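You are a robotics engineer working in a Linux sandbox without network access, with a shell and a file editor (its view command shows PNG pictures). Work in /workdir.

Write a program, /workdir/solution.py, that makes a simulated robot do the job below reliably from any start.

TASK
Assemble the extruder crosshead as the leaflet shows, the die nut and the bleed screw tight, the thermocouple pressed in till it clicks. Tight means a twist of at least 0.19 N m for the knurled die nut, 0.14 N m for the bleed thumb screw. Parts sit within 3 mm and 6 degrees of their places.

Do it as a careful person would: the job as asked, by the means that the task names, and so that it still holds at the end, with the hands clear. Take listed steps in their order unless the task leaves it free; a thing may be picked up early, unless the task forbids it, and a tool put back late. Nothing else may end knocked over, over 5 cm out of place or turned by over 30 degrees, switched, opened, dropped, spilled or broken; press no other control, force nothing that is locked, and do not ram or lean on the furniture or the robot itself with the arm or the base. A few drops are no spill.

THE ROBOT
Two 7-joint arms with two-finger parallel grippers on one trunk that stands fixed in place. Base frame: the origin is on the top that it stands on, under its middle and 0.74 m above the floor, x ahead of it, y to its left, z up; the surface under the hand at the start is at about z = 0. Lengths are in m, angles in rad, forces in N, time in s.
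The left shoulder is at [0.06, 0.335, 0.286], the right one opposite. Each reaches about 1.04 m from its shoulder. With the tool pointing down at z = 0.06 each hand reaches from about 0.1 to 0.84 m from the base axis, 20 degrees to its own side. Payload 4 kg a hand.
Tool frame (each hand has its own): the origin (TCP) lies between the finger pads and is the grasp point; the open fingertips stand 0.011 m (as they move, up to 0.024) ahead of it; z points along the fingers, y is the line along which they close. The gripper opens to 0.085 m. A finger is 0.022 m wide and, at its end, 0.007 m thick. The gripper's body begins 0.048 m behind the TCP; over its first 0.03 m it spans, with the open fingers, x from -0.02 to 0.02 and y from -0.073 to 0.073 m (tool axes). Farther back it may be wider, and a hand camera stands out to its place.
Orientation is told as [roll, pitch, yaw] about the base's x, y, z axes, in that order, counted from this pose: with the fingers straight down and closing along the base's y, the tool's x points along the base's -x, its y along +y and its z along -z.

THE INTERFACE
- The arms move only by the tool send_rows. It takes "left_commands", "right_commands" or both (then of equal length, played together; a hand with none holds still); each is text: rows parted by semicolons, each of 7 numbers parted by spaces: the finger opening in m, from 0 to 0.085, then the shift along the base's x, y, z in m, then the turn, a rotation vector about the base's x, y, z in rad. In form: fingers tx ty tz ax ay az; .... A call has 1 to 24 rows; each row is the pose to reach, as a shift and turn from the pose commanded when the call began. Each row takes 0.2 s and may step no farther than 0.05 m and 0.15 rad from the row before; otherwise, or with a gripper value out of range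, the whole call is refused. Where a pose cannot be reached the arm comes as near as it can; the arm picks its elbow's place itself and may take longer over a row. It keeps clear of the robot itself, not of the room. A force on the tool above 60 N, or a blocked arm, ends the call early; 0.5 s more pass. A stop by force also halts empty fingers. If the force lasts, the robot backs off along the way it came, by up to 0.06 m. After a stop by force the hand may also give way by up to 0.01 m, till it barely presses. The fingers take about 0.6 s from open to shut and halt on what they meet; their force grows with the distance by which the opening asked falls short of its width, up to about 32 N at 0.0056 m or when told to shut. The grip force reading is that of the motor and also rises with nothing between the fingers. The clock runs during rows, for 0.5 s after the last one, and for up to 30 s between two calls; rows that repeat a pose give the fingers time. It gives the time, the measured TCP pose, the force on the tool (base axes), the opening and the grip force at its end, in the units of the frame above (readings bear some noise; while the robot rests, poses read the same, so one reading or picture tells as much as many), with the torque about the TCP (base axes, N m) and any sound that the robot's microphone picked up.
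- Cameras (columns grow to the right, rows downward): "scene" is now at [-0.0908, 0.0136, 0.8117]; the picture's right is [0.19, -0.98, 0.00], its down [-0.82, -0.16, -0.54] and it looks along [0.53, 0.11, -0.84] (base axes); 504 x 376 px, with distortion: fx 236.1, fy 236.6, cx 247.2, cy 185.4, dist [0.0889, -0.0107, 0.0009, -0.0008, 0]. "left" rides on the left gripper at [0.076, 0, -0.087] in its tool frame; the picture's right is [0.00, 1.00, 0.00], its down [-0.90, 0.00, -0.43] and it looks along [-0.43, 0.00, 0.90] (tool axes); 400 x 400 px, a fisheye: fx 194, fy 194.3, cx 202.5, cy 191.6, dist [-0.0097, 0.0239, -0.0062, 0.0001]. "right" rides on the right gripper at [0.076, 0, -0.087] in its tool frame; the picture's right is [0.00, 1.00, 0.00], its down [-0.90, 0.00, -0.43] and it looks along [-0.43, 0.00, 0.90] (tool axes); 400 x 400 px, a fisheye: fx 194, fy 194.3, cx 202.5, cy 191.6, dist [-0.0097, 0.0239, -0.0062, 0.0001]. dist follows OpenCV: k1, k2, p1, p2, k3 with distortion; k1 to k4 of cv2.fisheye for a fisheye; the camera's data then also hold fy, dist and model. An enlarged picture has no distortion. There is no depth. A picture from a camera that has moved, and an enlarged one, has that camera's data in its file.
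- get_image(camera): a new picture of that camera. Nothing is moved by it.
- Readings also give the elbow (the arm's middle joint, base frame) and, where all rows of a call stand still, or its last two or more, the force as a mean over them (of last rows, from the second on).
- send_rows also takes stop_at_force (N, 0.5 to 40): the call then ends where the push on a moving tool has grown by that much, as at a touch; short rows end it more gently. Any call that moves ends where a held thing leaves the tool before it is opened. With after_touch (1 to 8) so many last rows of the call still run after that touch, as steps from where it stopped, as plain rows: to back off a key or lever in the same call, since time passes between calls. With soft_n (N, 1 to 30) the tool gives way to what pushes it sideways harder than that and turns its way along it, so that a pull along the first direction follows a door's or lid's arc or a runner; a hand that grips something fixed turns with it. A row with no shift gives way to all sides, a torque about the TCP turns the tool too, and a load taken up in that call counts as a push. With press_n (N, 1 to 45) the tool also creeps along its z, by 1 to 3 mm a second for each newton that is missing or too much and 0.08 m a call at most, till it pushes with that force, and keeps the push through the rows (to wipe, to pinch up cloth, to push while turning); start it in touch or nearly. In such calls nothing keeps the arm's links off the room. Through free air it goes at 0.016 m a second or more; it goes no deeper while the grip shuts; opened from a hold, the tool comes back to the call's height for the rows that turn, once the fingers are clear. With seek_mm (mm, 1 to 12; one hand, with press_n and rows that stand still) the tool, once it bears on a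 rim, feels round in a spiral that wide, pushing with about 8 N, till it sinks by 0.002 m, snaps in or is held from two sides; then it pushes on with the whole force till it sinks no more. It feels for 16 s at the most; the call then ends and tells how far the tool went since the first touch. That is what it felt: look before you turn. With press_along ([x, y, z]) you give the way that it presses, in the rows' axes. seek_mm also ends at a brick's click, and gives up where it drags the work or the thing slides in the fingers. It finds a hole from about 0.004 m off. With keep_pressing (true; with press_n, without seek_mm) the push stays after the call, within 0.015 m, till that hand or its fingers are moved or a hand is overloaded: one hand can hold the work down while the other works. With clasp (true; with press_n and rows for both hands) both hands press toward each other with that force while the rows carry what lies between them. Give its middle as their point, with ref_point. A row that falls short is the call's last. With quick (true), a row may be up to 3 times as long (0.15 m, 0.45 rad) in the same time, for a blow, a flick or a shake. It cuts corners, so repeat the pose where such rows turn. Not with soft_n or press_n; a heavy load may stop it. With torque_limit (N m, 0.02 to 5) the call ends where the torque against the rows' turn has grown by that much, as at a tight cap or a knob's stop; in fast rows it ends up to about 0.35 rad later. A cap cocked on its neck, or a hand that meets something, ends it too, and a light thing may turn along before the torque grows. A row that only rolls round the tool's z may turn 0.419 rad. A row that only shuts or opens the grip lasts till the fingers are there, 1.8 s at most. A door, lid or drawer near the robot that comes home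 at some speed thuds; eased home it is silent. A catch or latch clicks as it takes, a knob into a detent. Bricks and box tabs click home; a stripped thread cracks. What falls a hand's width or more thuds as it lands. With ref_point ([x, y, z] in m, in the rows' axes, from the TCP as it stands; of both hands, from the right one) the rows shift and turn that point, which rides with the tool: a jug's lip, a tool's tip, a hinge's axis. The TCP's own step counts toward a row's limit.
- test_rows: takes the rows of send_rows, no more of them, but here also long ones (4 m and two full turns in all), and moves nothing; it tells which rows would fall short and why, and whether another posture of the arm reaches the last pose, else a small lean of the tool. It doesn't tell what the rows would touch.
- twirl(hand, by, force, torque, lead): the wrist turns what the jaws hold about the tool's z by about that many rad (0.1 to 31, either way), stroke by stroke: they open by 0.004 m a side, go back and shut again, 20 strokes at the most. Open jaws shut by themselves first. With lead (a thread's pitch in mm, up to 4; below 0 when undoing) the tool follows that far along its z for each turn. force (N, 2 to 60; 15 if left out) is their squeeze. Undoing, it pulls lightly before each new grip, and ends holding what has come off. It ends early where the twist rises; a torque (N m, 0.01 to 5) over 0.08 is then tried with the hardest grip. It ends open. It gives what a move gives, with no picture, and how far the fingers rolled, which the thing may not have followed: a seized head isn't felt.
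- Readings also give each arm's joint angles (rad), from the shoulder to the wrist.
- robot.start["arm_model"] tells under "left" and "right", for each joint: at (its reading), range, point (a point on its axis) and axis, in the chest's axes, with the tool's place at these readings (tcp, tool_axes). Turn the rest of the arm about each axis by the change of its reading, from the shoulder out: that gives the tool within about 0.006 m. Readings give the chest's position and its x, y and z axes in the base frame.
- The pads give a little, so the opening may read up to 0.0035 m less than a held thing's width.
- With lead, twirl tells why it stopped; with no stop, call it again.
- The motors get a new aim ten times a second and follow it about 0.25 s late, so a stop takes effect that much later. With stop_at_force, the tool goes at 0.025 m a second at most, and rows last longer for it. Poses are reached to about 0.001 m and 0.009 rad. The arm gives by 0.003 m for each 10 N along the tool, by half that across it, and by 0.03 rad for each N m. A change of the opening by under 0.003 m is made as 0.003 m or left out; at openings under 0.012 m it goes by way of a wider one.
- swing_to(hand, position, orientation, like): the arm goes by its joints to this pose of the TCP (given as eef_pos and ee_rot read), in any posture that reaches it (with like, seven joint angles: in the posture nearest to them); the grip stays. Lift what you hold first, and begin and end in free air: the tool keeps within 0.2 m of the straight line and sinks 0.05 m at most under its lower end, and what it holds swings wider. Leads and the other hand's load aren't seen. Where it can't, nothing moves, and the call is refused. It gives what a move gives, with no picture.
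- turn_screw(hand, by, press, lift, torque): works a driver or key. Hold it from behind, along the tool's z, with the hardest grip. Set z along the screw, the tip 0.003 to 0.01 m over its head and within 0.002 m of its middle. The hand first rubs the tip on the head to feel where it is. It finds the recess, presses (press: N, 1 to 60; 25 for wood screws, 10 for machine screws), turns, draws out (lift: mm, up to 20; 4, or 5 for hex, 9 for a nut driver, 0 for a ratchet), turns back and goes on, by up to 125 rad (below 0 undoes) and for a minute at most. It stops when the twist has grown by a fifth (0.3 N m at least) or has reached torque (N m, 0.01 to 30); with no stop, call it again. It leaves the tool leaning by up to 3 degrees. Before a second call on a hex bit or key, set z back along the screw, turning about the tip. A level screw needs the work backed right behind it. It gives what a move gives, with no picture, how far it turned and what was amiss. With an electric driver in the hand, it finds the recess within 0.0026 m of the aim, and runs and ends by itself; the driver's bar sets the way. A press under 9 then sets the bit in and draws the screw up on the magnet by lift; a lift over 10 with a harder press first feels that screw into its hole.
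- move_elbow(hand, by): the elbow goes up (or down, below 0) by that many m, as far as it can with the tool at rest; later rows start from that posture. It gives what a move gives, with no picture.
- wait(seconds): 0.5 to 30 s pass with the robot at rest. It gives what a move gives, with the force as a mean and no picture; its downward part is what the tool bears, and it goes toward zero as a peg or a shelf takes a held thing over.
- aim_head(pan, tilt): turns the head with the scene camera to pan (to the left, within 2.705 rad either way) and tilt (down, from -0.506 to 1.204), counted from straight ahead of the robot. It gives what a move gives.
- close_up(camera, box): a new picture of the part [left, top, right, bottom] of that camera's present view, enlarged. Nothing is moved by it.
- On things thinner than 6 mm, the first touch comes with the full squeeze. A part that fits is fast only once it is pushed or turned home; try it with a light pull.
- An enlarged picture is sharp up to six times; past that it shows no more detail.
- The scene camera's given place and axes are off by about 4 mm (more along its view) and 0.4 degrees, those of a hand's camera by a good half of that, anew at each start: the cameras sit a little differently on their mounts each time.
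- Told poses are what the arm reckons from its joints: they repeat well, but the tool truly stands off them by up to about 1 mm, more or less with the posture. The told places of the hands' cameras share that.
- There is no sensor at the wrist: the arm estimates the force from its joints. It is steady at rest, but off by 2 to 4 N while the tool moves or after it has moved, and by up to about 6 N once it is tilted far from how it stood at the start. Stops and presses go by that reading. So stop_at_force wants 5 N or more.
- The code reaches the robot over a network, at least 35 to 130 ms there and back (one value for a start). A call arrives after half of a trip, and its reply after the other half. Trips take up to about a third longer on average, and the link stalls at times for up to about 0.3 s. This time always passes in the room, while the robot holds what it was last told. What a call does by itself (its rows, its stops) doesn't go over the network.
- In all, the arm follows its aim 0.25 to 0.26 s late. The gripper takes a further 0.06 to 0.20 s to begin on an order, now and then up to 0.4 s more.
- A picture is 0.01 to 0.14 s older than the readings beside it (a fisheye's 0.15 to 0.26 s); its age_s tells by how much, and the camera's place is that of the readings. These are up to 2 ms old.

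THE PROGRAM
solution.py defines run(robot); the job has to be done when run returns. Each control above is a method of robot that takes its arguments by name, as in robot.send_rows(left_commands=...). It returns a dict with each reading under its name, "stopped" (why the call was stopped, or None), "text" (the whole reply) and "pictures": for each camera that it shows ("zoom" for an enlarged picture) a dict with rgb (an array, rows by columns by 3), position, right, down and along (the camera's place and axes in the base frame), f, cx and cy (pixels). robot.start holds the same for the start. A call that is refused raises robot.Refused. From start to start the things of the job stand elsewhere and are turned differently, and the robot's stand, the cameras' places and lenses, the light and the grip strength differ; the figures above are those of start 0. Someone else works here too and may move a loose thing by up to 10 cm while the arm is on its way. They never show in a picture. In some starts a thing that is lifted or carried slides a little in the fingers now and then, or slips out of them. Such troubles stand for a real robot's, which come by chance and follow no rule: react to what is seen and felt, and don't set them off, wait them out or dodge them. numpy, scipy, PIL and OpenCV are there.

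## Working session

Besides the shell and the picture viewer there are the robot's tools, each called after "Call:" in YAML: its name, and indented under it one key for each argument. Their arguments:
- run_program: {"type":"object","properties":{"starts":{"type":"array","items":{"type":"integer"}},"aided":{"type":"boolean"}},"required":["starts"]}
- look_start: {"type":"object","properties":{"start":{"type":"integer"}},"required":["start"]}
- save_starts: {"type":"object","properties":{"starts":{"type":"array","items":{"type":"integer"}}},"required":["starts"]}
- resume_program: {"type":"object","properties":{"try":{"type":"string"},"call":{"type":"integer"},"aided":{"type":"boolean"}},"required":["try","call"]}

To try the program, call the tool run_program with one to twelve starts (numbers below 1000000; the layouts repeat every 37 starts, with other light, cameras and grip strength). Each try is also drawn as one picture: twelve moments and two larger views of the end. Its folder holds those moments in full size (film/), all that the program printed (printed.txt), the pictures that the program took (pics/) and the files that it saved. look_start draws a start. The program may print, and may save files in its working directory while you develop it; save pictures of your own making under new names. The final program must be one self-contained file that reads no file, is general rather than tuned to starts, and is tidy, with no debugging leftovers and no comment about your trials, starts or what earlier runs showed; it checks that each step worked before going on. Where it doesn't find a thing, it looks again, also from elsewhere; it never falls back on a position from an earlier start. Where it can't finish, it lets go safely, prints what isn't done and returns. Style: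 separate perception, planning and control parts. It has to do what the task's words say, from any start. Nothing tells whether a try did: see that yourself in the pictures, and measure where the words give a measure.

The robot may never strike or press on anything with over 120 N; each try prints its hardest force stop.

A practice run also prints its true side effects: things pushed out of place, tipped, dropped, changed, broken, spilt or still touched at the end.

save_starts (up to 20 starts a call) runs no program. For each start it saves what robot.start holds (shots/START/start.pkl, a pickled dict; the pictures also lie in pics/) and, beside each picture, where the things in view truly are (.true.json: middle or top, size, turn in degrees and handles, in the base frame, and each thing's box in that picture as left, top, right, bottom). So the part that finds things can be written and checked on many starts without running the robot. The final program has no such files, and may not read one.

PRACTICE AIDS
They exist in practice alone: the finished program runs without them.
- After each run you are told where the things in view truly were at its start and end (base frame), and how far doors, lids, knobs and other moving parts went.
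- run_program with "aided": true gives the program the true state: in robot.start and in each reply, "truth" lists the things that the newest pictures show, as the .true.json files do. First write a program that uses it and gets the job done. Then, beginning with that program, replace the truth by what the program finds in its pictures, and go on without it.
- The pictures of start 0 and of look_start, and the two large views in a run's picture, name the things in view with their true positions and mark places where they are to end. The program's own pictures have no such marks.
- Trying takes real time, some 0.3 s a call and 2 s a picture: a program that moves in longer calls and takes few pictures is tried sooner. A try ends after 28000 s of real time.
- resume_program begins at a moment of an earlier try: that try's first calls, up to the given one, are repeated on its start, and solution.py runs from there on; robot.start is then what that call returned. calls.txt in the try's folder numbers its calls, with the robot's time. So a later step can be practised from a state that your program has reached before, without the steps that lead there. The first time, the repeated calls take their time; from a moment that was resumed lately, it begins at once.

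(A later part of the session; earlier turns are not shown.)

```bash
cd /workdir; ls; ls dev | tr '\n' ' '; wc -l src/*.py; grep -n "measure_seated\|def rack_hole\|def measure" src/*.py
```

```text
__pycache__
dev
pics
runs
shots
solution.py
src
src_v1
src_v2
src_v3
src_v4
src_v5
src_v6
src_v7
src_v8
start0
ana.py bench0.pkl build.sh cal.pkl d9.py dv.py e1.py e2.py e3.py e4.py e5.py e50.py e51.py e52.py e53.py e54.py e55.py e56.py ed.py fake.py held.pkl holds2.pkl holds3.pkl kin.py lib0.py logx.py m9.pkl meas.pkl mk3.py mont.py pl.py replay.py routes.pkl routes_idx.pkl rp.py strip.py swings.pkl t1.py t10.py t100.py t101.py t102.py t103.py t104.py t105.py t106.py t107.py t108.py t109.py t11.py t110.py t111.py t12.py t13.py t14.py t15.py t2.py t20.py t21.py t22.py t23.py t24.py t25.py t26.py t3.py t30.py t31.py t32.py t33.py t34.py t35.py t36.py t37.py t38.py t39.py t4.py t40.py t41.py t42.py t43.py t44.py t45.py t46.py t47.py t48.py t49.py t5.py t50.py t51.py t52.py t53.py t54.py t55.py t56.py t6.py t60.py t61.pkl t61.py t62.py t63.py t64.py t65.py t66.py t67.py t68.py t69.py t7.py t70.py t71.py t72.py t73.py t74.py t75.py t76.py t77.py t78.py t79.py t8.py t80.py t81.py t82.py t83.py t84.py t85.py t86.py t87.py t88.py t89.py t9.py t90.py t91.py t92.py t93.py t94.py t95.py t96.py t97.py t98.py t99.py train.py tw.py x1.py x2.py xh2.pkl xviews.pkl    128 src/p0_base.py
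   220 src/p1_shapes.py
   177 src/p1b_models.py
   156 src/p1c_robot.py
   168 src/p2_view.py
   188 src/p3_match.py
   338 src/p4_scene.py
   393 src/p5_plan.py
   131 src/p6_planner.py
   463 src/p7_control.py
   121 src/p8_lookout.py
   130 src/p9_job.py
  2613 total
src/p4_scene.py:100:    def rack_hole(self, part):
src/p4_scene.py:213:    def measure(self, view, part):
src/p4_scene.py:224:            fits.append(measure_seated(view, in_hole, others, 8 * MM, 1))
src/p4_scene.py:252:        part, support = measure_seated(view, home, [crosshead, *others], (seat.clear + 3) * MM)
src/p4_scene.py:257:def measure_resting(view, part, screens):
src/p4_scene.py:281:def measure_held(view, part, tool, width, screens):
src/p4_scene.py:316:def measure_crosshead(view, crosshead, screens):
src/p4_scene.py:322:def measure_seated(view, part, screens, highest):
```

```bash
cd /workdir; cat src/p4_scene.py; cat dev/t111.py
```

```text
# ======================================================================================
# Perception: the scene as it is known
# ======================================================================================

GRAZING = 0.42  # the sine of the flattest sight line along which parts are told apart


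def plainly_shows(view, points):
    """Whether points lie well inside a picture, and are seen steeply enough from above."""
    return view.shows(view.project(points), 12) & (unit(points - view.eye)[..., 2] < -GRAZING)


def calibrate(crosshead, views):
    """The crosshead and the mounts of the hands' cameras that best explain how it appears in lists of
    views by hand. Each arm may stand a little off its readings."""
    middle, sights = frame(0.05 * EZ), []
    for hand, view in ((hand, view) for hand in views for view in views[hand]):
        rough = settle(view, crosshead, [], 4, 2.5 * MM, 0.03).body
        body, support = fit_body(view, rough, [], (5 * MM,) * 3 + (0.006, 0.006, 0.015), (4, 3, 2, 1, 0.5))
        sights += [(hand, view.told, inverse(view.told) @ body.pose @ middle)] * int(support > 0.5)
    if len(sights) < 2:
        raise Trouble("the crosshead does not look as expected")
    spread = np.array([0.05, 0.05, 0.1] + 2 * (3 * [2.2 * MM] + 3 * [0.003] + 3 * [0.8 * MM]))
    sureness = np.array([0.3 * MM, 0.3 * MM, 0.6 * MM, 0.004, 0.004, 0.002])

    def unpack(x):
        x = x * spread
        return nudged(crosshead.pose, np.r_[x[:2], 0, 0, 0, x[2]]), dict(zip(HANDS, x[3:].reshape(2, 9)))

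    def misfits(x):
        pose, errors = unpack(x)
        cameras = (shifted(nudged(told, errors[hand][:6]), errors[hand][6:]) for hand, told, _ in sights)
        changes = [change_between(sight[2], inverse(camera) @ pose @ middle) for sight, camera in zip(sights, cameras)]
        return np.r_[(changes / sureness).ravel(), x]

    pose, errors = unpack(least_squares(misfits, np.zeros(len(spread)), loss="soft_l1").x)
    return crosshead.moved(pose), {hand: nudged(np.eye(4), errors[hand][:6]) for hand in HANDS}


def head_mount(view, bodies):
    """The mount of the head's camera, from one view of the crosshead and the rack."""
    shift = settle(view, bodies[0], [], 0, 2 * MM, 0.03).body.middle - bodies[0].middle
    x, _ = fit_edges(lambda x: [(view, nudged(view.told, x), body) for body in bodies], [4 * MM] * 3 + [0.007] * 3,
                     reaches=(4, 3, 2, 1), start=np.r_[-shift @ view.told[:3, :3], 0, 0, 0])
    return nudged(np.eye(4), x)


class Scene:
    """The bench with all that has been found on it, and the cells of it that were seen."""

    def __init__(self, crosshead):
        self.crosshead, self.leaflet, self.loose, self.fitted = crosshead, None, [], {}
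        self.mistaken = []  # the parts that were not there when a hand came for them
        self.cells = ground(np.arange(-0.61, 0.62, 0.02), np.arange(-0.32, 0.47, 0.02), 0).reshape(-1, 3)
        self.seen, self.levels = np.zeros(len(self.cells), bool), LOW_LEVELS

    @property
    def rack(self):
        return Body(RACK, self.crosshead.pose @ RACK_PLACE)

    @property
    def wall(self):
        return Body(WALL, self.crosshead.pose)

    def fixed(self):
        return [self.crosshead, self.rack, *self.fitted.values()]

    def things(self, without=None):
        return [body for body in (*self.fixed(), *self.loose) if body is not without]

    def bulky(self):
        pose = self.crosshead.pose
        return [self.wall, Body(NEXT_BENCHES, pose), self.leaflet or Body(LEAFLET_ZONE, pose)]

    def screens(self, without=None):
        return [*self.things(without), *self.bulky()]

    def places(self):
        return placed(self.crosshead.pose, self.cells)

    def remoteness(self):
        """How far each cell is from the crosshead, counted in half widths of the bench's working area."""
        return np.hypot(self.cells[:, 0] / 0.5, self.cells[:, 1] / 0.28)

    def inset(self, points):
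        """How far inside the bench's edge each point lies."""
        return (MAT.half - np.abs(local(self.crosshead.pose @ MAT.pose, points)))[..., :2].min(-1)

    def sunk(self, part, bodies=None):
        """How deep a part reaches into some bodies, by default the fixed ones."""
        return -Obstacles(bodies or self.fixed()).distance(part.skin(4 * MM), 0.01).min()

    def clashes(self, part):
        """Whether a part takes up the place of a known one."""
        return any(np.linalg.norm(known.middle - part.middle) < 0.01 or self.sunk(part, [known]) > 3 * MM
                   for known in self.loose if level_distance(known.middle, part.middle) < 0.09)

    def rack_hole(self, part):
        """The place on the bench under the rack's hole that is nearest to a part."""
        holes = placed(self.rack.pose, np.array(RACK_HOLES) * (MM, MM, 0))
        return min(holes, key=lambda hole: level_distance(hole, part.middle))

    def supports(self, part, slack):
        """Whether there is something to bear a part, or a hole to stand in, within some distance."""
        if part.lowest < part.floor - MM:
            return level_distance(self.rack_hole(part), part.middle) < slack + 6 * MM
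        under = np.array([(*part.middle[:2], part.floor - MM)])
        return not part.floor or Obstacles([self.crosshead, self.rack]).distance(under, slack)[0] < slack

    def barred(self):
        """Bodies that fill the spaces where no loose part gets to."""
        return [self.wall, *([Body(BEHIND_LEAFLET, self.leaflet.pose)] if self.leaflet else [])]

    def plausible(self, part, robot):
        """Whether a part could rest where it is, given the robot's bodies."""
        if sum(part.resembles(mistake, 0.015) for mistake in self.mistaken) > 1:
            return False
        solid = [] if part.lowest < part.floor - MM else self.fixed()
        return (self.supports(part, 3 * MM) and self.sunk(part, [*solid, *self.barred()]) < 7 * MM
                and self.sunk(part, robot) < 10 * MM)

    def found(self, kind):
        """The loose parts that are the likeliest to be of a kind."""
        parts = sorted((part for part in self.loose if part.kind is kind), key=lambda part: -part.quality)
        return parts[:kind.count - [seat.kind for seat in self.fitted].count(kind)]

    def surplus(self, kind):
        """How many more parts of a kind seem to be there than the job has."""
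        return [thing.kind for thing in (*self.loose, *self.fitted)].count(kind) - kind.count

    def missing(self):
        return [kind for kind in KINDS if self.surplus(kind) < 0]

    def forget_doubtful(self):
        """Forgets the parts among which one must be mistaken."""
        self.loose = [part for part in self.loose if self.surplus(part.kind) <= 0]

    def disown(self, part, mistaken=True):
        """Forgets a part that could not be taken; one that was twice mistaken is not believed in again."""
        self.loose.remove(part)
        self.mistaken += [part] * bool(mistaken)

    def exchange(self, old, new):
        self.loose = [new if part is old else part for part in self.loose]
        return new

    def update(self, view):
        """Checks the known parts against an enlarged picture, and adds those that it newly shows.
        Up on the crosshead, where colours mislead, a part is also recognised by its edges."""
        renamed = []
        for part in [part for part in self.loose if plainly_shows(view, part.middle)]:
            match = refined(view, part, self.screens(part), 0, 8 * MM)
            if match.in_sight > 0.7 and match.quality < min(0.25, part.quality / 3):
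                if part.lowest < 0.03 or measure_resting(view, part, self.screens(part))[1] < 0.8:
                    self.loose.remove(part)
            elif match.in_sight > 0.8 and view.pixel_size(part.middle) < 0.7 * part.grain:
                self.loose.remove(part)
                renamed.append(match.body)
        self.add_parts(view)
        self.loose += [part for part in renamed if not self.clashes(part)]
        self.seen |= self.clear_in(view)

    def add_parts(self, view):
        """Looks for a part in each blob that nothing known explains."""
        sight = view.pose[:3, 2]
        rays = view.rays(max(1.0, 1.5 * MM / view.pixel_size(view.eye - sight * view.eye[2] / min(sight[2], -0.3))))
        points = view.eye - rays * view.eye[2] / np.minimum(rays[..., 2:], -0.05)
        patch = Patch(view, view.eye + 0.02 * rays, self.screens())
        strange = (patch.plain < 2) & patch.open & (self.inset(points) > 0.02) & (rays[..., 2] < -GRAZING)
        strange &= view.eye[2] + patch.depths * rays[..., 2] < (np.max(self.levels) + 2) * MM
        for _ in range(30):
            depth = cv2.distanceTransform(np.pad(np.uint8(strange), 1), cv2.DIST_L2, 3)[1:-1, 1:-1]
            seed = np.unravel_index(depth.argmax(), depth.shape)
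            if depth[seed] < 2.5:
                return
            part = self.part_on(view, rays[seed])
            explained = part and widened(looks_of(part, view.eye, rays)[1] >= 0, 2)
            if part:
                self.loose.append(part)
            if not (part and (explained & strange).any()):
                blobs = cv2.connectedComponents(np.uint8(strange))[1]
                explained = (blobs == blobs[seed]) & (np.linalg.norm(points - points[seed], axis=2) < 0.05)
            strange &= ~explained

    def matches_on(self, view, ray, kinds, screens):
        """The parts of some kinds that could lie on a sight line, the best match first."""
        levels = [[part for part in hypotheses(view.eye, ray, kinds, *np.array(level) * MM)
                   if self.supports(part, 0.02)] for level in self.levels]
        return identify(view, levels, screens, lambda part: self.plausible(part, view.robot))

    def part_on(self, view, ray):
        """The part that lies on a sight line, if there is one; a kind that is missing is the likelier."""
        matches = self.matches_on(view, ray, KINDS, self.screens())
        matches.sort(key=lambda match: -match.score * (1 if self.surplus(match.body.kind) < 0 else 0.75))
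        for match in matches[:2]:
            least = 0.35 if self.surplus(match.body.kind) < 0 else 0.6
            if match.quality > least and match.score > 100 and not self.clashes(match.body):
                part = replace(match.body, grain=view.pixel_size(match.body.middle), quality=match.quality)
                return part if match.in_sight > (0.5 if match.quality > 1.5 else 0.6) else None
        return None

    def clear_in(self, view):
        """For each cell, whether a part on it would stand clear in a view."""
        spots = self.places()[:, None] + np.array([0.002, 0.03, 0.065])[:, None] * EZ
        clear = plainly_shows(view, spots).all(1)
        for body, level in product((*view.robot, *self.bulky(), self.crosshead), range(3)):
            spot = spots[clear, level]
            clear[clear] = ~body.hides(view.eye + 1.15 * (spot - view.eye) if body.shape.printed else spot, view.eye)
        return clear

    def measure(self, view, part):
        """A loose part fitted to its edges in a close view, and the share of them that was found.
        It counts as lying in another rest, or as leaning in a hole, if that shows more of its edges."""
        others = self.things(part)
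        same = refined(view, part, others, 12, 8 * MM)
        rivals = [match.body for match in self.matches_on(view, unit(part.middle - view.eye), [part.kind], others)
                  if match.score > 0.65 * same.score and angle_between(match.body.axis, part.axis) > 0.3]
        fits = [measure_resting(view, guess, others) for guess in (part, same.body, *rivals)]
        merits = [evidence(view, fit[0], others) * (1.1 if k < 2 else 1) for k, fit in enumerate(fits)]
        if part.kind.foot < 6.5 * MM and level_distance(self.rack_hole(part), part.middle) < 0.015:
            in_hole = replace(part, pose=frame(self.rack_hole(part) + 5 * MM * EZ), floor=24 * MM)
            fits.append(measure_seated(view, in_hole, others, 8 * MM, 1))
            merits.append(1.1 * evidence(view, fits[-1][0], others))
        found, support = fits[np.argmax(merits)]
        found = replace(found, grain=min(part.grain, view.pixel_size(part.middle)), quality=part.quality)
        if self.sunk(found, others) < -2 * MM:
            return found, support
        leaning = fit_body(view, found, others, (3 * MM,) * 3 + (0.25,) * 3, (3, 3, 2, 2, 1.5, 1, 1, 0.5, 0.3))
        return clearly_better(leaning, (found, support), 0.12)

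    def sighted(self, view, part):
        """A loose part as it is found again, and measured, in a hand's view of its surroundings."""
        self.update(view)
        found = min((found for found in self.loose if found.kind is part.kind), default=None,
                    key=lambda found: level_distance(found.middle, part.middle))
        if not found or level_distance(found.middle, part.middle) > 0.04:
            raise Trouble(f"the {part.kind.name} is no longer where it was")
        return self.sharpened(view, found)

    def sharpened(self, view, part):
        """A loose part, which from now on counts as lying where its edges show it, if they do."""
        measured, support = self.measure(view, part)
        return self.exchange(part, measured if support > 0.3 else part)

    def seated(self, view, seat, least=0.35):
        """The part at a seat and its height over home, if a close view shows at least this share of its edges."""
        others = [part for place, part in self.fitted.items() if place is not seat]
        crosshead = measure_crosshead(view, self.crosshead, [seat.part(self.crosshead), *others])
        home = seat.part(crosshead)
        part, support = measure_seated(view, home, [crosshead, *others], (seat.clear + 3) * MM)
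        part = replace(part, grain=view.pixel_size(part.middle), quality=support)
        return (part, (part.pose - home.pose)[2, 3]) if support > least else (None, np.inf)


def measure_resting(view, part, screens):
    """A part that stands or lies freely, fitted to its edges, and the share of them that was found."""
    sway = 0.003 if abs(part.axis[2]) > 0.999 else 0.03
    return fit_body(view, part, screens, (3 * MM, 3 * MM, 0.5 * MM, sway, sway, 0.1))


def likeliest(view, body, screens, poses, reluctance=0):
    """A body at whichever of some nearby poses suits a view's edges best; with some reluctance, those
    that are farther off count for less."""
    agreement = Outline(view, body, screens, 0).agreement(poses, 0.6 * MM)
    distances = np.linalg.norm((poses - body.pose)[:, :3, 3], axis=1)
    return body.moved(poses[(agreement - reluctance * agreement.max() * distances).argmax()])


def clearly_better(fit, plain_fit, margin):
    """A fit if the share of edges that it finds beats a plainer fit's by a margin; else that one."""
    return fit if fit[1] > plain_fit[1] + margin else plain_fit


def slides(axes, reach):
    """A grid of shifts along two axes."""
    return np.array(list(product(np.arange(-reach, reach, 0.7 * MM), repeat=2))) @ axes.T


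def measure_held(view, part, tool, width, screens):
    """A held part fitted to its edges, and the share of them that was found. It counts as askew, or as having
    slid or swung between the pads, only if that fits clearly better. Edges next to the pads are too dark to use."""
    screens = [*screens, Body(hand_shape(round(width / MM) - 4), tool)]
    pads, closing = placed(tool, (tip_reach(width) - 6 * MM) * EZ), tool[:3, 1]
    sideways = unit(np.cross(closing, part.axis))

    def fitted(guess, play=0.5 * MM, sway=0.004):
        spread = (play, 0.7 * MM, play, max(sway, 0.03), sway, max(sway / 2, 0.015))
        return fit_body(view, guess, screens, spread, about=frame(guess.middle, tool[:3, :3]))

    def slid(guess, sway=0.004):
        poses = shifted(guess.pose, slides(tool[:3, [0, 2]], 14 * MM))
        return fitted(likeliest(view, guess, screens, poses, 20), 1.5 * MM, sway)

    def turns(body, axis, degrees):
        return [body.moved(turned(body.pose, turn(axis, angle), pads)) for angle in np.radians(degrees)]

    def merit(fit):
        return evidence(view, fit[0], screens)

    square = part.moved(turned(part.pose, turn(sideways, np.arcsin(part.axis @ closing)), pads))
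    square = square.moved(shifted(square.pose, (pads - square.middle) @ closing * closing))
    askew = max(map(fitted, [part, *turns(square, sideways, (-3, 3))]), key=lambda fit: fit[1])
    kept = clearly_better(askew, fitted(square), 0.05)
    moved = slid(kept[0])
    best = clearly_better(moved, kept, 0.06 + 0.24 * min(np.linalg.norm(moved[0].middle - part.middle) / 0.005, 1) ** 2)
    if best[1] > 0.8:
        return best
    swings = turns(square, closing, range(-60, 61, 6) if part.kind.weight > 1.5 else range(-18, 19, 6))
    skews = turns(square, sideways, (-18, -14, -10, -6, 6, 10, 14, 18))
    hung = max((slid(guess, 0.06) for guess in swings + skews), key=merit)
    return clearly_better(hung, best, 0.1) if hung[1] > 0.67 and merit(hung) > 1.25 * merit(best) else best


def measure_crosshead(view, crosshead, screens):
    """The crosshead as it appears from one posture of the arm, whose readings are a little off."""
    guess = likeliest(view, crosshead, screens, shifted(crosshead.pose, slides(view.pose[:3, :2], 7 * MM)), 15)
    return fit_body(view, guess, screens, (MM, MM, MM, 0.002, 0.002, 0.004), (2, 1, 0.5))[0]


def measure_seated(view, part, screens, highest):
    """A part fitted to its edges anywhere between its seat and some height over it, and the share of
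    them that was found. It counts as standing high, or cocked, only if that fits clearly better."""
    rises = np.arange(0, highest, 0.7 * MM)[:, None] * EZ

    def fitted(poses, play, sway):
        guess = likeliest(view, part, screens, poses)
        return fit_body(view, guess, screens, (play, play, 2 * MM, sway, sway, 0.01), (1.5, 1, 0.5, 0.3), guess.pose)

    home, high = (fitted(shifted(part.pose, shifts), 0.4 * MM, 0.015) for shifts in (rises[:1], rises))
    best = clearly_better(high, home, 0.05)
    if best[1] > 0.8:
        return best
    tilts = (turn((np.cos(way), np.sin(way), 0), angle) @ part.pose[:3, :3]
             for way in np.radians(range(0, 360, 20)) for angle in (0.12, 0.18, 0.24, 0.3))
    cocked = fitted(np.concatenate([frame(part.pose[:3, 3] + rises[::2], axes) for axes in tilts]), 1.5 * MM, 0.05)
    return clearly_better(cocked, best, 0.2) if cocked[1] > 0.6 else best
from rp import *
import re
for name,key,K in (('018_start55','screw',SCREW),('014_start28','screw',SCREW),('018_start87','thermo',THERMOCOUPLE),('014_start50','thermo',THERMOCOUPLE)):
    r=Run(name); L=[l for l in open(r.d+'/log.txt') if not l.startswith('      |')]; n=0
    for l in L:
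        m=re.match(r'  #(\d+) close_up',l)
        if m: n=int(m.group(1))
        if l.startswith('    measure ') and K.name.split()[-1][:4] in l:
            t=[t for t in r.calls[n][2].get('truth',[]) if key in t['name']]
            if not t or t[0]['foot_top_z'][0]<.003: continue
            try: sc,pl,J=r.state(n)
            except ValueError: continue
            v=r.view(n); T=truepart(t[0])
            if not sc.found(K): sc.update(v)
            p=sc.found(K)[0]; t0=time.process_time(); q,s=sc.measure(v,p)
            print(name,n,'from',show(p),'->',show(q),'sup %.2f'%s,'true',show(T),'err %.1f'%(1000*np.linalg.norm(q.middle-T.middle)),'%.1fs'%(time.process_time()-t0))
```

```bash
cd /workdir; cat src/p0_base.py src/p3_match.py
```

```text
"""Assemble the extruder crosshead as its leaflet shows.

The file has five parts: models (the shapes of the parts, the bench and the robot), perception
(finding and measuring those shapes in pictures), planning (grips, postures and clear paths),
control (guarded moves) and the job itself. Lengths are in m unless a name or note says mm.
"""
from collections import defaultdict
from contextlib import contextmanager, suppress
from dataclasses import dataclass, replace
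from functools import cached_property, lru_cache
from itertools import chain, islice, product

import cv2
import numpy as np
from scipy.optimize import least_squares
from scipy.spatial.transform import Rotation

MM = 0.001
EX, EY, EZ = np.eye(3)
HANDS = ("left", "right")


def other(hand):
    return HANDS[hand == "left"]


class Trouble(Exception):
    """A step did not work; the message says what was seen or felt."""


class Refusal(Trouble):
    """The robot refused a call."""


class Bump(Trouble):
    """An arm met something on its way."""


class Lost(Trouble):
    """A part was sought all over the bench in vain."""


# ======================================================================================
# Geometry
# ======================================================================================

def dot(a, b):
    return np.einsum("...i,...i", a, b)


def unit(v):
    v = np.asarray(v, float)
    return v / np.maximum(np.sqrt(dot(v, v)), 1e-12)[..., None]


def turn(axis, angle):
    """Rotation matrix about a unit axis, or a stack of them for an array of angles."""
    x, y, z = axis
    cross = np.array([[0, -z, y], [z, 0, -x], [-y, x, 0]])
    angle = np.asarray(angle, float)[..., None, None]
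    return np.eye(3) + np.sin(angle) * cross + (1 - np.cos(angle)) * (cross @ cross)


def frame(origin=(0, 0, 0), axes=np.eye(3)):
    """A pose as a 4 by 4 matrix, or a stack of them."""
    pose = np.zeros((*np.broadcast_shapes(np.shape(origin)[:-1], np.shape(axes)[:-2]), 4, 4))
    pose[..., :3, :3], pose[..., :3, 3], pose[..., 3, 3] = axes, origin, 1
    return pose


def inverse(pose):
    return frame(-pose[:3, 3] @ pose[:3, :3], pose[:3, :3].T)


def placed(pose, points):
    """Points given in a frame, expressed in that frame's parent."""
    if pose.ndim > 2:
        return points @ pose[..., :3, :3].swapaxes(-1, -2) + pose[..., None, :3, 3]
    return np.asarray(points) @ pose[:3, :3].T + pose[:3, 3]


def local(pose, points):
    """Points given in a frame's parent, expressed in that frame."""
    return (np.asarray(points) - pose[:3, 3]) @ pose[:3, :3]


def shifted(pose, shift):
    return frame(pose[..., :3, 3] + shift, pose[..., :3, :3])


def turned(pose, rotation, about):
    return frame(about + rotation @ (pose[:3, 3] - about), rotation @ pose[:3, :3])


def nudged(pose, twist):
    """The pose moved by a small shift and rotation vector, both in its own axes."""
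    return pose @ frame(twist[:3], Rotation.from_rotvec(twist[3:]).as_matrix())


def axes_along(z):
    """Some right-handed axes with the given z."""
    z = unit(z)
    x = unit(np.cross(EY if abs(z[1]) < 0.9 else EX, z))
    return np.c_[x, np.cross(z, x), z]


def angle_between(a, b):
    return float(np.arccos(np.clip(unit(a) @ unit(b), -1, 1)))


def change_between(start, end):
    """The shift and the rotation vector, in the parent's axes, that take one pose to another."""
    return np.r_[(end - start)[:3, 3], Rotation.from_matrix(end[:3, :3] @ start[:3, :3].T).as_rotvec()]


def changed(pose, change):
    return frame(pose[:3, 3] + change[:3], Rotation.from_rotvec(change[3:]).as_matrix() @ pose[:3, :3])


def alike(a, b, distance, angle):
    """Whether two poses lie within a distance and an angle of each other."""
    change = change_between(a, b)
    return np.linalg.norm(change[:3]) < distance and np.linalg.norm(change[3:]) < angle


def level_distance(a, b):
    return float(np.hypot(a[0] - b[0], a[1] - b[1]))



# ======================================================================================
# Perception: finding shapes by their colours
# ======================================================================================

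# Each material's tint against the mat's, as means and then spreads: first where the surface
# mirrors the bench, then where it mirrors the room above.
TINTS = {
    "steel": ((-0.33, 0.02, 0.02, 0.18, 0.06, 0.05), (0.58, 0.17, 0.15, 0.2, 0.03, 0.03)),
    "gunmetal": ((-0.57, 0.03, 0.05, 0.17, 0.04, 0.04), (0.48, 0.17, 0.16, 0.18, 0.03, 0.03)),
    "black": ((-1.29, -0.01, 0.05, 0.35, 0.06, 0.07), (-0.44, 0.11, 0.18, 0.24, 0.03, 0.05)),
    "hole": ((-1.21, 0.13, 0.11, 0.59, 0.06, 0.06), (-0.35, 0.18, 0.17, 0.69, 0.06, 0.1)),
    "ceramic": ((0.33, 0.17, 0.07, 0.2, 0.03, 0.03), (0.64, 0.19, 0.09, 0.15, 0.03, 0.03)),
    "brass": ((-0.58, 0.2, -0.34, 0.25, 0.08, 0.19), (0.29, 0.33, -0.41, 0.26, 0.07, 0.13)),
    "red": ((-0.41, 1.1, 0.02, 0.2, 0.25, 0.04), (0.04, 0.9, 0.08, 0.15, 0.23, 0.04)),
    "yellow": ((-0.15, 0.35, -0.62, 0.33, 0.05, 0.3), (0.29, 0.37, -0.72, 0.17, 0.04, 0.25)),
    "copper": ((-0.75, 0.5, -0.35, 0.4, 0.16, 0.15), (0.27, 0.58, -0.26, 0.42, 0.18, 0.13)),
    "blue": ((-0.8, -0.23, 0.35, 0.15, 0.09, 0.08), (-0.0, -0.21, 0.43, 0.33, 0.06, 0.03)),
    "cream": ((-0.02, 0.18, 0.03, 0.43, 0.04, 0.03), (0.72, 0.2, 0.07, 0.15, 0.03, 0.03)),
    "paper": ((0.47, 0.2, 0.1, 0.3, 0.03, 0.03), (0.46, 0.2, 0.1, 0.24, 0.03, 0.03)),
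    "wall": ((0.12, 0.12, 0.15, 0.25, 0.03, 0.03), (0.12, 0.12, 0.15, 0.25, 0.03, 0.03))}
MAT_SPREADS = ((0.13, 0.022, 0.022), (0.3, 0.035, 0.035))


def likelihood(tints, mean, spread):
    return (1 + (((tints - mean) / spread) ** 2).sum(-1) / 6) ** -4.5 / (14 * np.prod(spread))


def widened(mask, cells=1):
    return cv2.dilate(np.uint8(mask), np.ones((2 * cells + 1, 2 * cells + 1))) > 0


class Patch:
    """A grid of sight lines toward points, with the odds that each shows a material and not what is
    known to be there: the mat or one of the screens."""

    def __init__(self, view, points, screens):
        pixels, ranges = view.project(points), np.linalg.norm(points - view.eye, axis=2)
        self.view, self.rays, self.known = view, unit(points - view.eye), {}
        self.tints = tint(sample(view.smooth, pixels)) - view.mat
        self.plain = (0.8 * likelihood(self.tints, 0, MAT_SPREADS[0])
                      + 0.2 * likelihood(self.tints, (-0.25, 0, 0), MAT_SPREADS[1]) + 0.1)
        self.open, self.backed, self.depths = view.shows(pixels), np.zeros(ranges.shape, bool), ranges + np.inf
        for body in (*view.robot, *screens):
            depths, looks = looks_of(body, view.eye, self.rays)
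            if body.shape.printed or body in view.robot:
                self.open &= ~widened(looks >= 0, 5 if body.shape.printed else 2)
                continue
            self.open &= depths > ranges - 15 * MM
            self.depths = np.minimum(self.depths, depths)
            for material in np.unique(looks[looks >= 0] // 2):
                near = widened(looks // 2 == material)
                self.plain[near] += self.likelihood(2 * material, near) + self.likelihood(2 * material + 1, near)
                self.backed |= near

    def likelihood(self, look, where=Ellipsis):
        numbers = TINTS[MATERIALS[look // 2]][look % 2]
        return likelihood(self.tints[where], numbers[:3], numbers[3:])

    def odds(self, look):
        """Log odds for one look; a screen may hide what is sought, so it speaks less against it."""
        if look not in self.known:
            ratio = np.clip(self.likelihood(look) / self.plain, np.where(self.backed, 0.3, 0.08), 12)
            self.known[look] = np.float32(np.log(ratio) * self.open)
        return self.known[look]


def looks_of(body, eye, rays):
    """The range at which each of a grid of sight lines meets the body, and what it shows there: twice
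    the material's number, plus one where the surface mirrors what is above; below zero for a miss."""
    flat, toward = rays.reshape(-1, 3), body.middle - eye
    ranges, looks = np.full(len(flat), np.inf), np.full(len(flat), -1)
    near = np.flatnonzero(toward @ toward - (flat @ toward) ** 2 < body.shape.radius ** 2)
    if len(near):
        ranges[near], normals, materials = body.hit(eye, flat[near])
        looks[near] = 2 * materials + (flat[near, 2] > 2 * dot(flat[near], normals) * normals[:, 2])
    return ranges.reshape(rays.shape[:2]), looks.reshape(rays.shape[:2])


def square(view, centre, grain, half):
    """A square grid of points round a centre, facing the view's eye."""
    axes, steps = axes_along(centre - view.eye), np.arange(-half, half + 1) * grain
    return centre + steps[None, :, None] * axes[:, 0] + steps[:, None, None] * axes[:, 1]


@dataclass
class Match:
    body: Body
    score: float        # the odds summed over its silhouette, in mm²
    quality: float      # their mean over the part of the silhouette that is in sight
    in_sight: float     # that part's share


def slide_to_fit(view, guesses, screens, grain, slack):
    """Slides each of several bodies, all near one sight line, level to where its colours fit best.
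    Returns the matches, the best first."""
    centre, play = np.mean([body.middle for body in guesses], axis=0), int(slack / grain)
    distance, sight = np.linalg.norm(centre - view.eye), unit(centre - view.eye)
    towards = [body.middle - view.eye for body in guesses]
    halves = [int((1.05 * body.shape.radius + np.linalg.norm(np.cross(toward, sight))) * distance / (toward @ sight)
                  / grain) + 1 for body, toward in zip(guesses, towards)]
    mid = max(halves) + play
    points = square(view, centre, grain, mid)
    patch, matches = Patch(view, points, screens), []
    for body, toward, half in zip(guesses, towards, halves):
        window, wide = slice(mid - half, mid + half + 1), slice(mid - half - play, mid + half + play + 1)
        ranges, looks = looks_of(body, view.eye, patch.rays[window, window])
        if body.floor:
            looks[view.eye[2] + ranges * patch.rays[window, window, 2] < body.floor] = -1
        scores = sum(cv2.matchTemplate(patch.odds(look)[wide, wide], np.float32(looks == look), cv2.TM_CCORR)
                     for look in np.unique(looks[looks >= 0]))
        row, column = np.unravel_index(scores.argmax(), scores.shape)
        ray = toward + (points[mid - play + row, mid - play + column] - centre) * (toward @ sight) / distance
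        seen = patch.open[wide, wide][row:row + len(looks), column:column + len(looks)][looks >= 0]
        matches.append(Match(body.moved(shifted(body.pose, ray * toward[2] / ray[2] - toward)),
                             scores.max() * (grain / MM) ** 2, scores.max() / max(seen.sum(), 1), seen.mean()))
    return sorted(matches, key=lambda match: -match.score)


def spun(body, angles):
    """Copies of a body turned about the upright through its middle."""
    return [body.moved(turned(body.pose, turn(EZ, angle), body.middle)) for angle in angles]


def ground(xs, ys, z):
    """A level grid of points."""
    return np.stack([*np.meshgrid(xs, ys), np.full((len(ys), len(xs)), z)], -1)


def settle(view, body, screens, degrees, grain, slack):
    """The best match of a body that is turned by up to so many degrees from where it is thought to be."""
    angles = np.radians(np.linspace(-degrees, degrees, 9 if degrees else 1))
    return slide_to_fit(view, spun(body, angles), screens, grain, slack)[0]


def find_crosshead(view):
    """The crosshead, roughly, from a wide view: steel on a blue plate with the rack beside it."""
    points = ground(np.arange(0, 0.9, 0.005), np.arange(-0.6, 0.6, 0.005), 0.02)
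    patch = Patch(view, points, [])
    blue, steel = (cv2.blur(np.maximum(patch.odds(2 * MATERIALS.index(name) + 1), 0), (31, 31))
                   for name in ("blue", "steel"))
    promise, best = np.minimum(blue, steel), (0, None)
    for _ in range(3):
        seed = points[np.unravel_index(promise.argmax(), promise.shape)] * (1, 1, 0)
        promise[np.linalg.norm(points - seed, axis=2) < 0.18] = 0
        guesses = spun(Body(CROSSHEAD, frame(seed)), np.radians(range(0, 360, 12)))
        for match in slide_to_fit(view, guesses, [], 6 * MM, 0.1)[:4]:
            rack = settle(view, Body(RACK, match.body.pose @ RACK_PLACE), [], 0, 6 * MM, 0.04)
            if match.quality > 0.4 and match.score + max(rack.score, 0) > best[0]:
                best = match.score + max(rack.score, 0), match.body
    return best[1] and settle(view, best[1], [], 10, 3 * MM, 0.03).body


def find_leaflet(view, near, screens):
    """The match of the leaflet, which stands within a hand's breadth or two of a given pose."""
    rough = settle(view, Body(LEAFLET, near), screens, 28, 10 * MM, 0.2).body
    return settle(view, settle(view, rough, screens, 7, 6 * MM, 0.03).body, screens, 2, 4 * MM, 0.012)


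def hypotheses(eye, ray, kinds, underside, floor):
    """Some kinds of part in every rest at one level, with their middles on a sight line."""
    for kind in kinds:
        for rest in kind.rests():
            part = Part(kind.shape, shifted(rest, underside * EZ), kind, floor)
            if underside == floor or (part.axis[2] > 0.99 and kind.foot < 6.5 * MM):
                part = part.moved(shifted(part.pose, eye + ray * (part.middle[2] - eye[2]) / ray[2] - part.middle))
                sweep = 360 if abs(part.axis[2]) < 0.99 else 1 if kind.round else 180
                yield from spun(part, np.radians(range(0, sweep, 30)))


def refined(view, part, screens, degrees=16, slack=5 * MM):
    """The best match of a part near where it is thought to be, as finely as the view allows."""
    grain = max(view.pixel_size(part.middle), part.shape.radius / 30)
    return settle(view, part, screens, 0 if part.kind.round and abs(part.axis[2]) > 0.99 else degrees, grain, slack)


def identify(view, levels, screens, plausible):
    """The matches that best explain one place in a view, out of lists of guesses by level; the best first."""
    best = {}
    for guesses in filter(None, levels):
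        for match in slide_to_fit(view, guesses, screens, 2 * MM, 0.03):
            key = match.body.kind, round(match.body.axis[2], 2), round(match.body.pose[2, 3], 3)
            if key not in best and match.score > 30 and plausible(match.body):
                best[key] = match
    rough = sorted(best.values(), key=lambda match: -match.score)
    fine = [refined(view, match.body, screens) for match in rough[:6] if match.score > rough[0].score / 2]
    return sorted((match for match in fine if plausible(match.body)), key=lambda match: -match.score)
```

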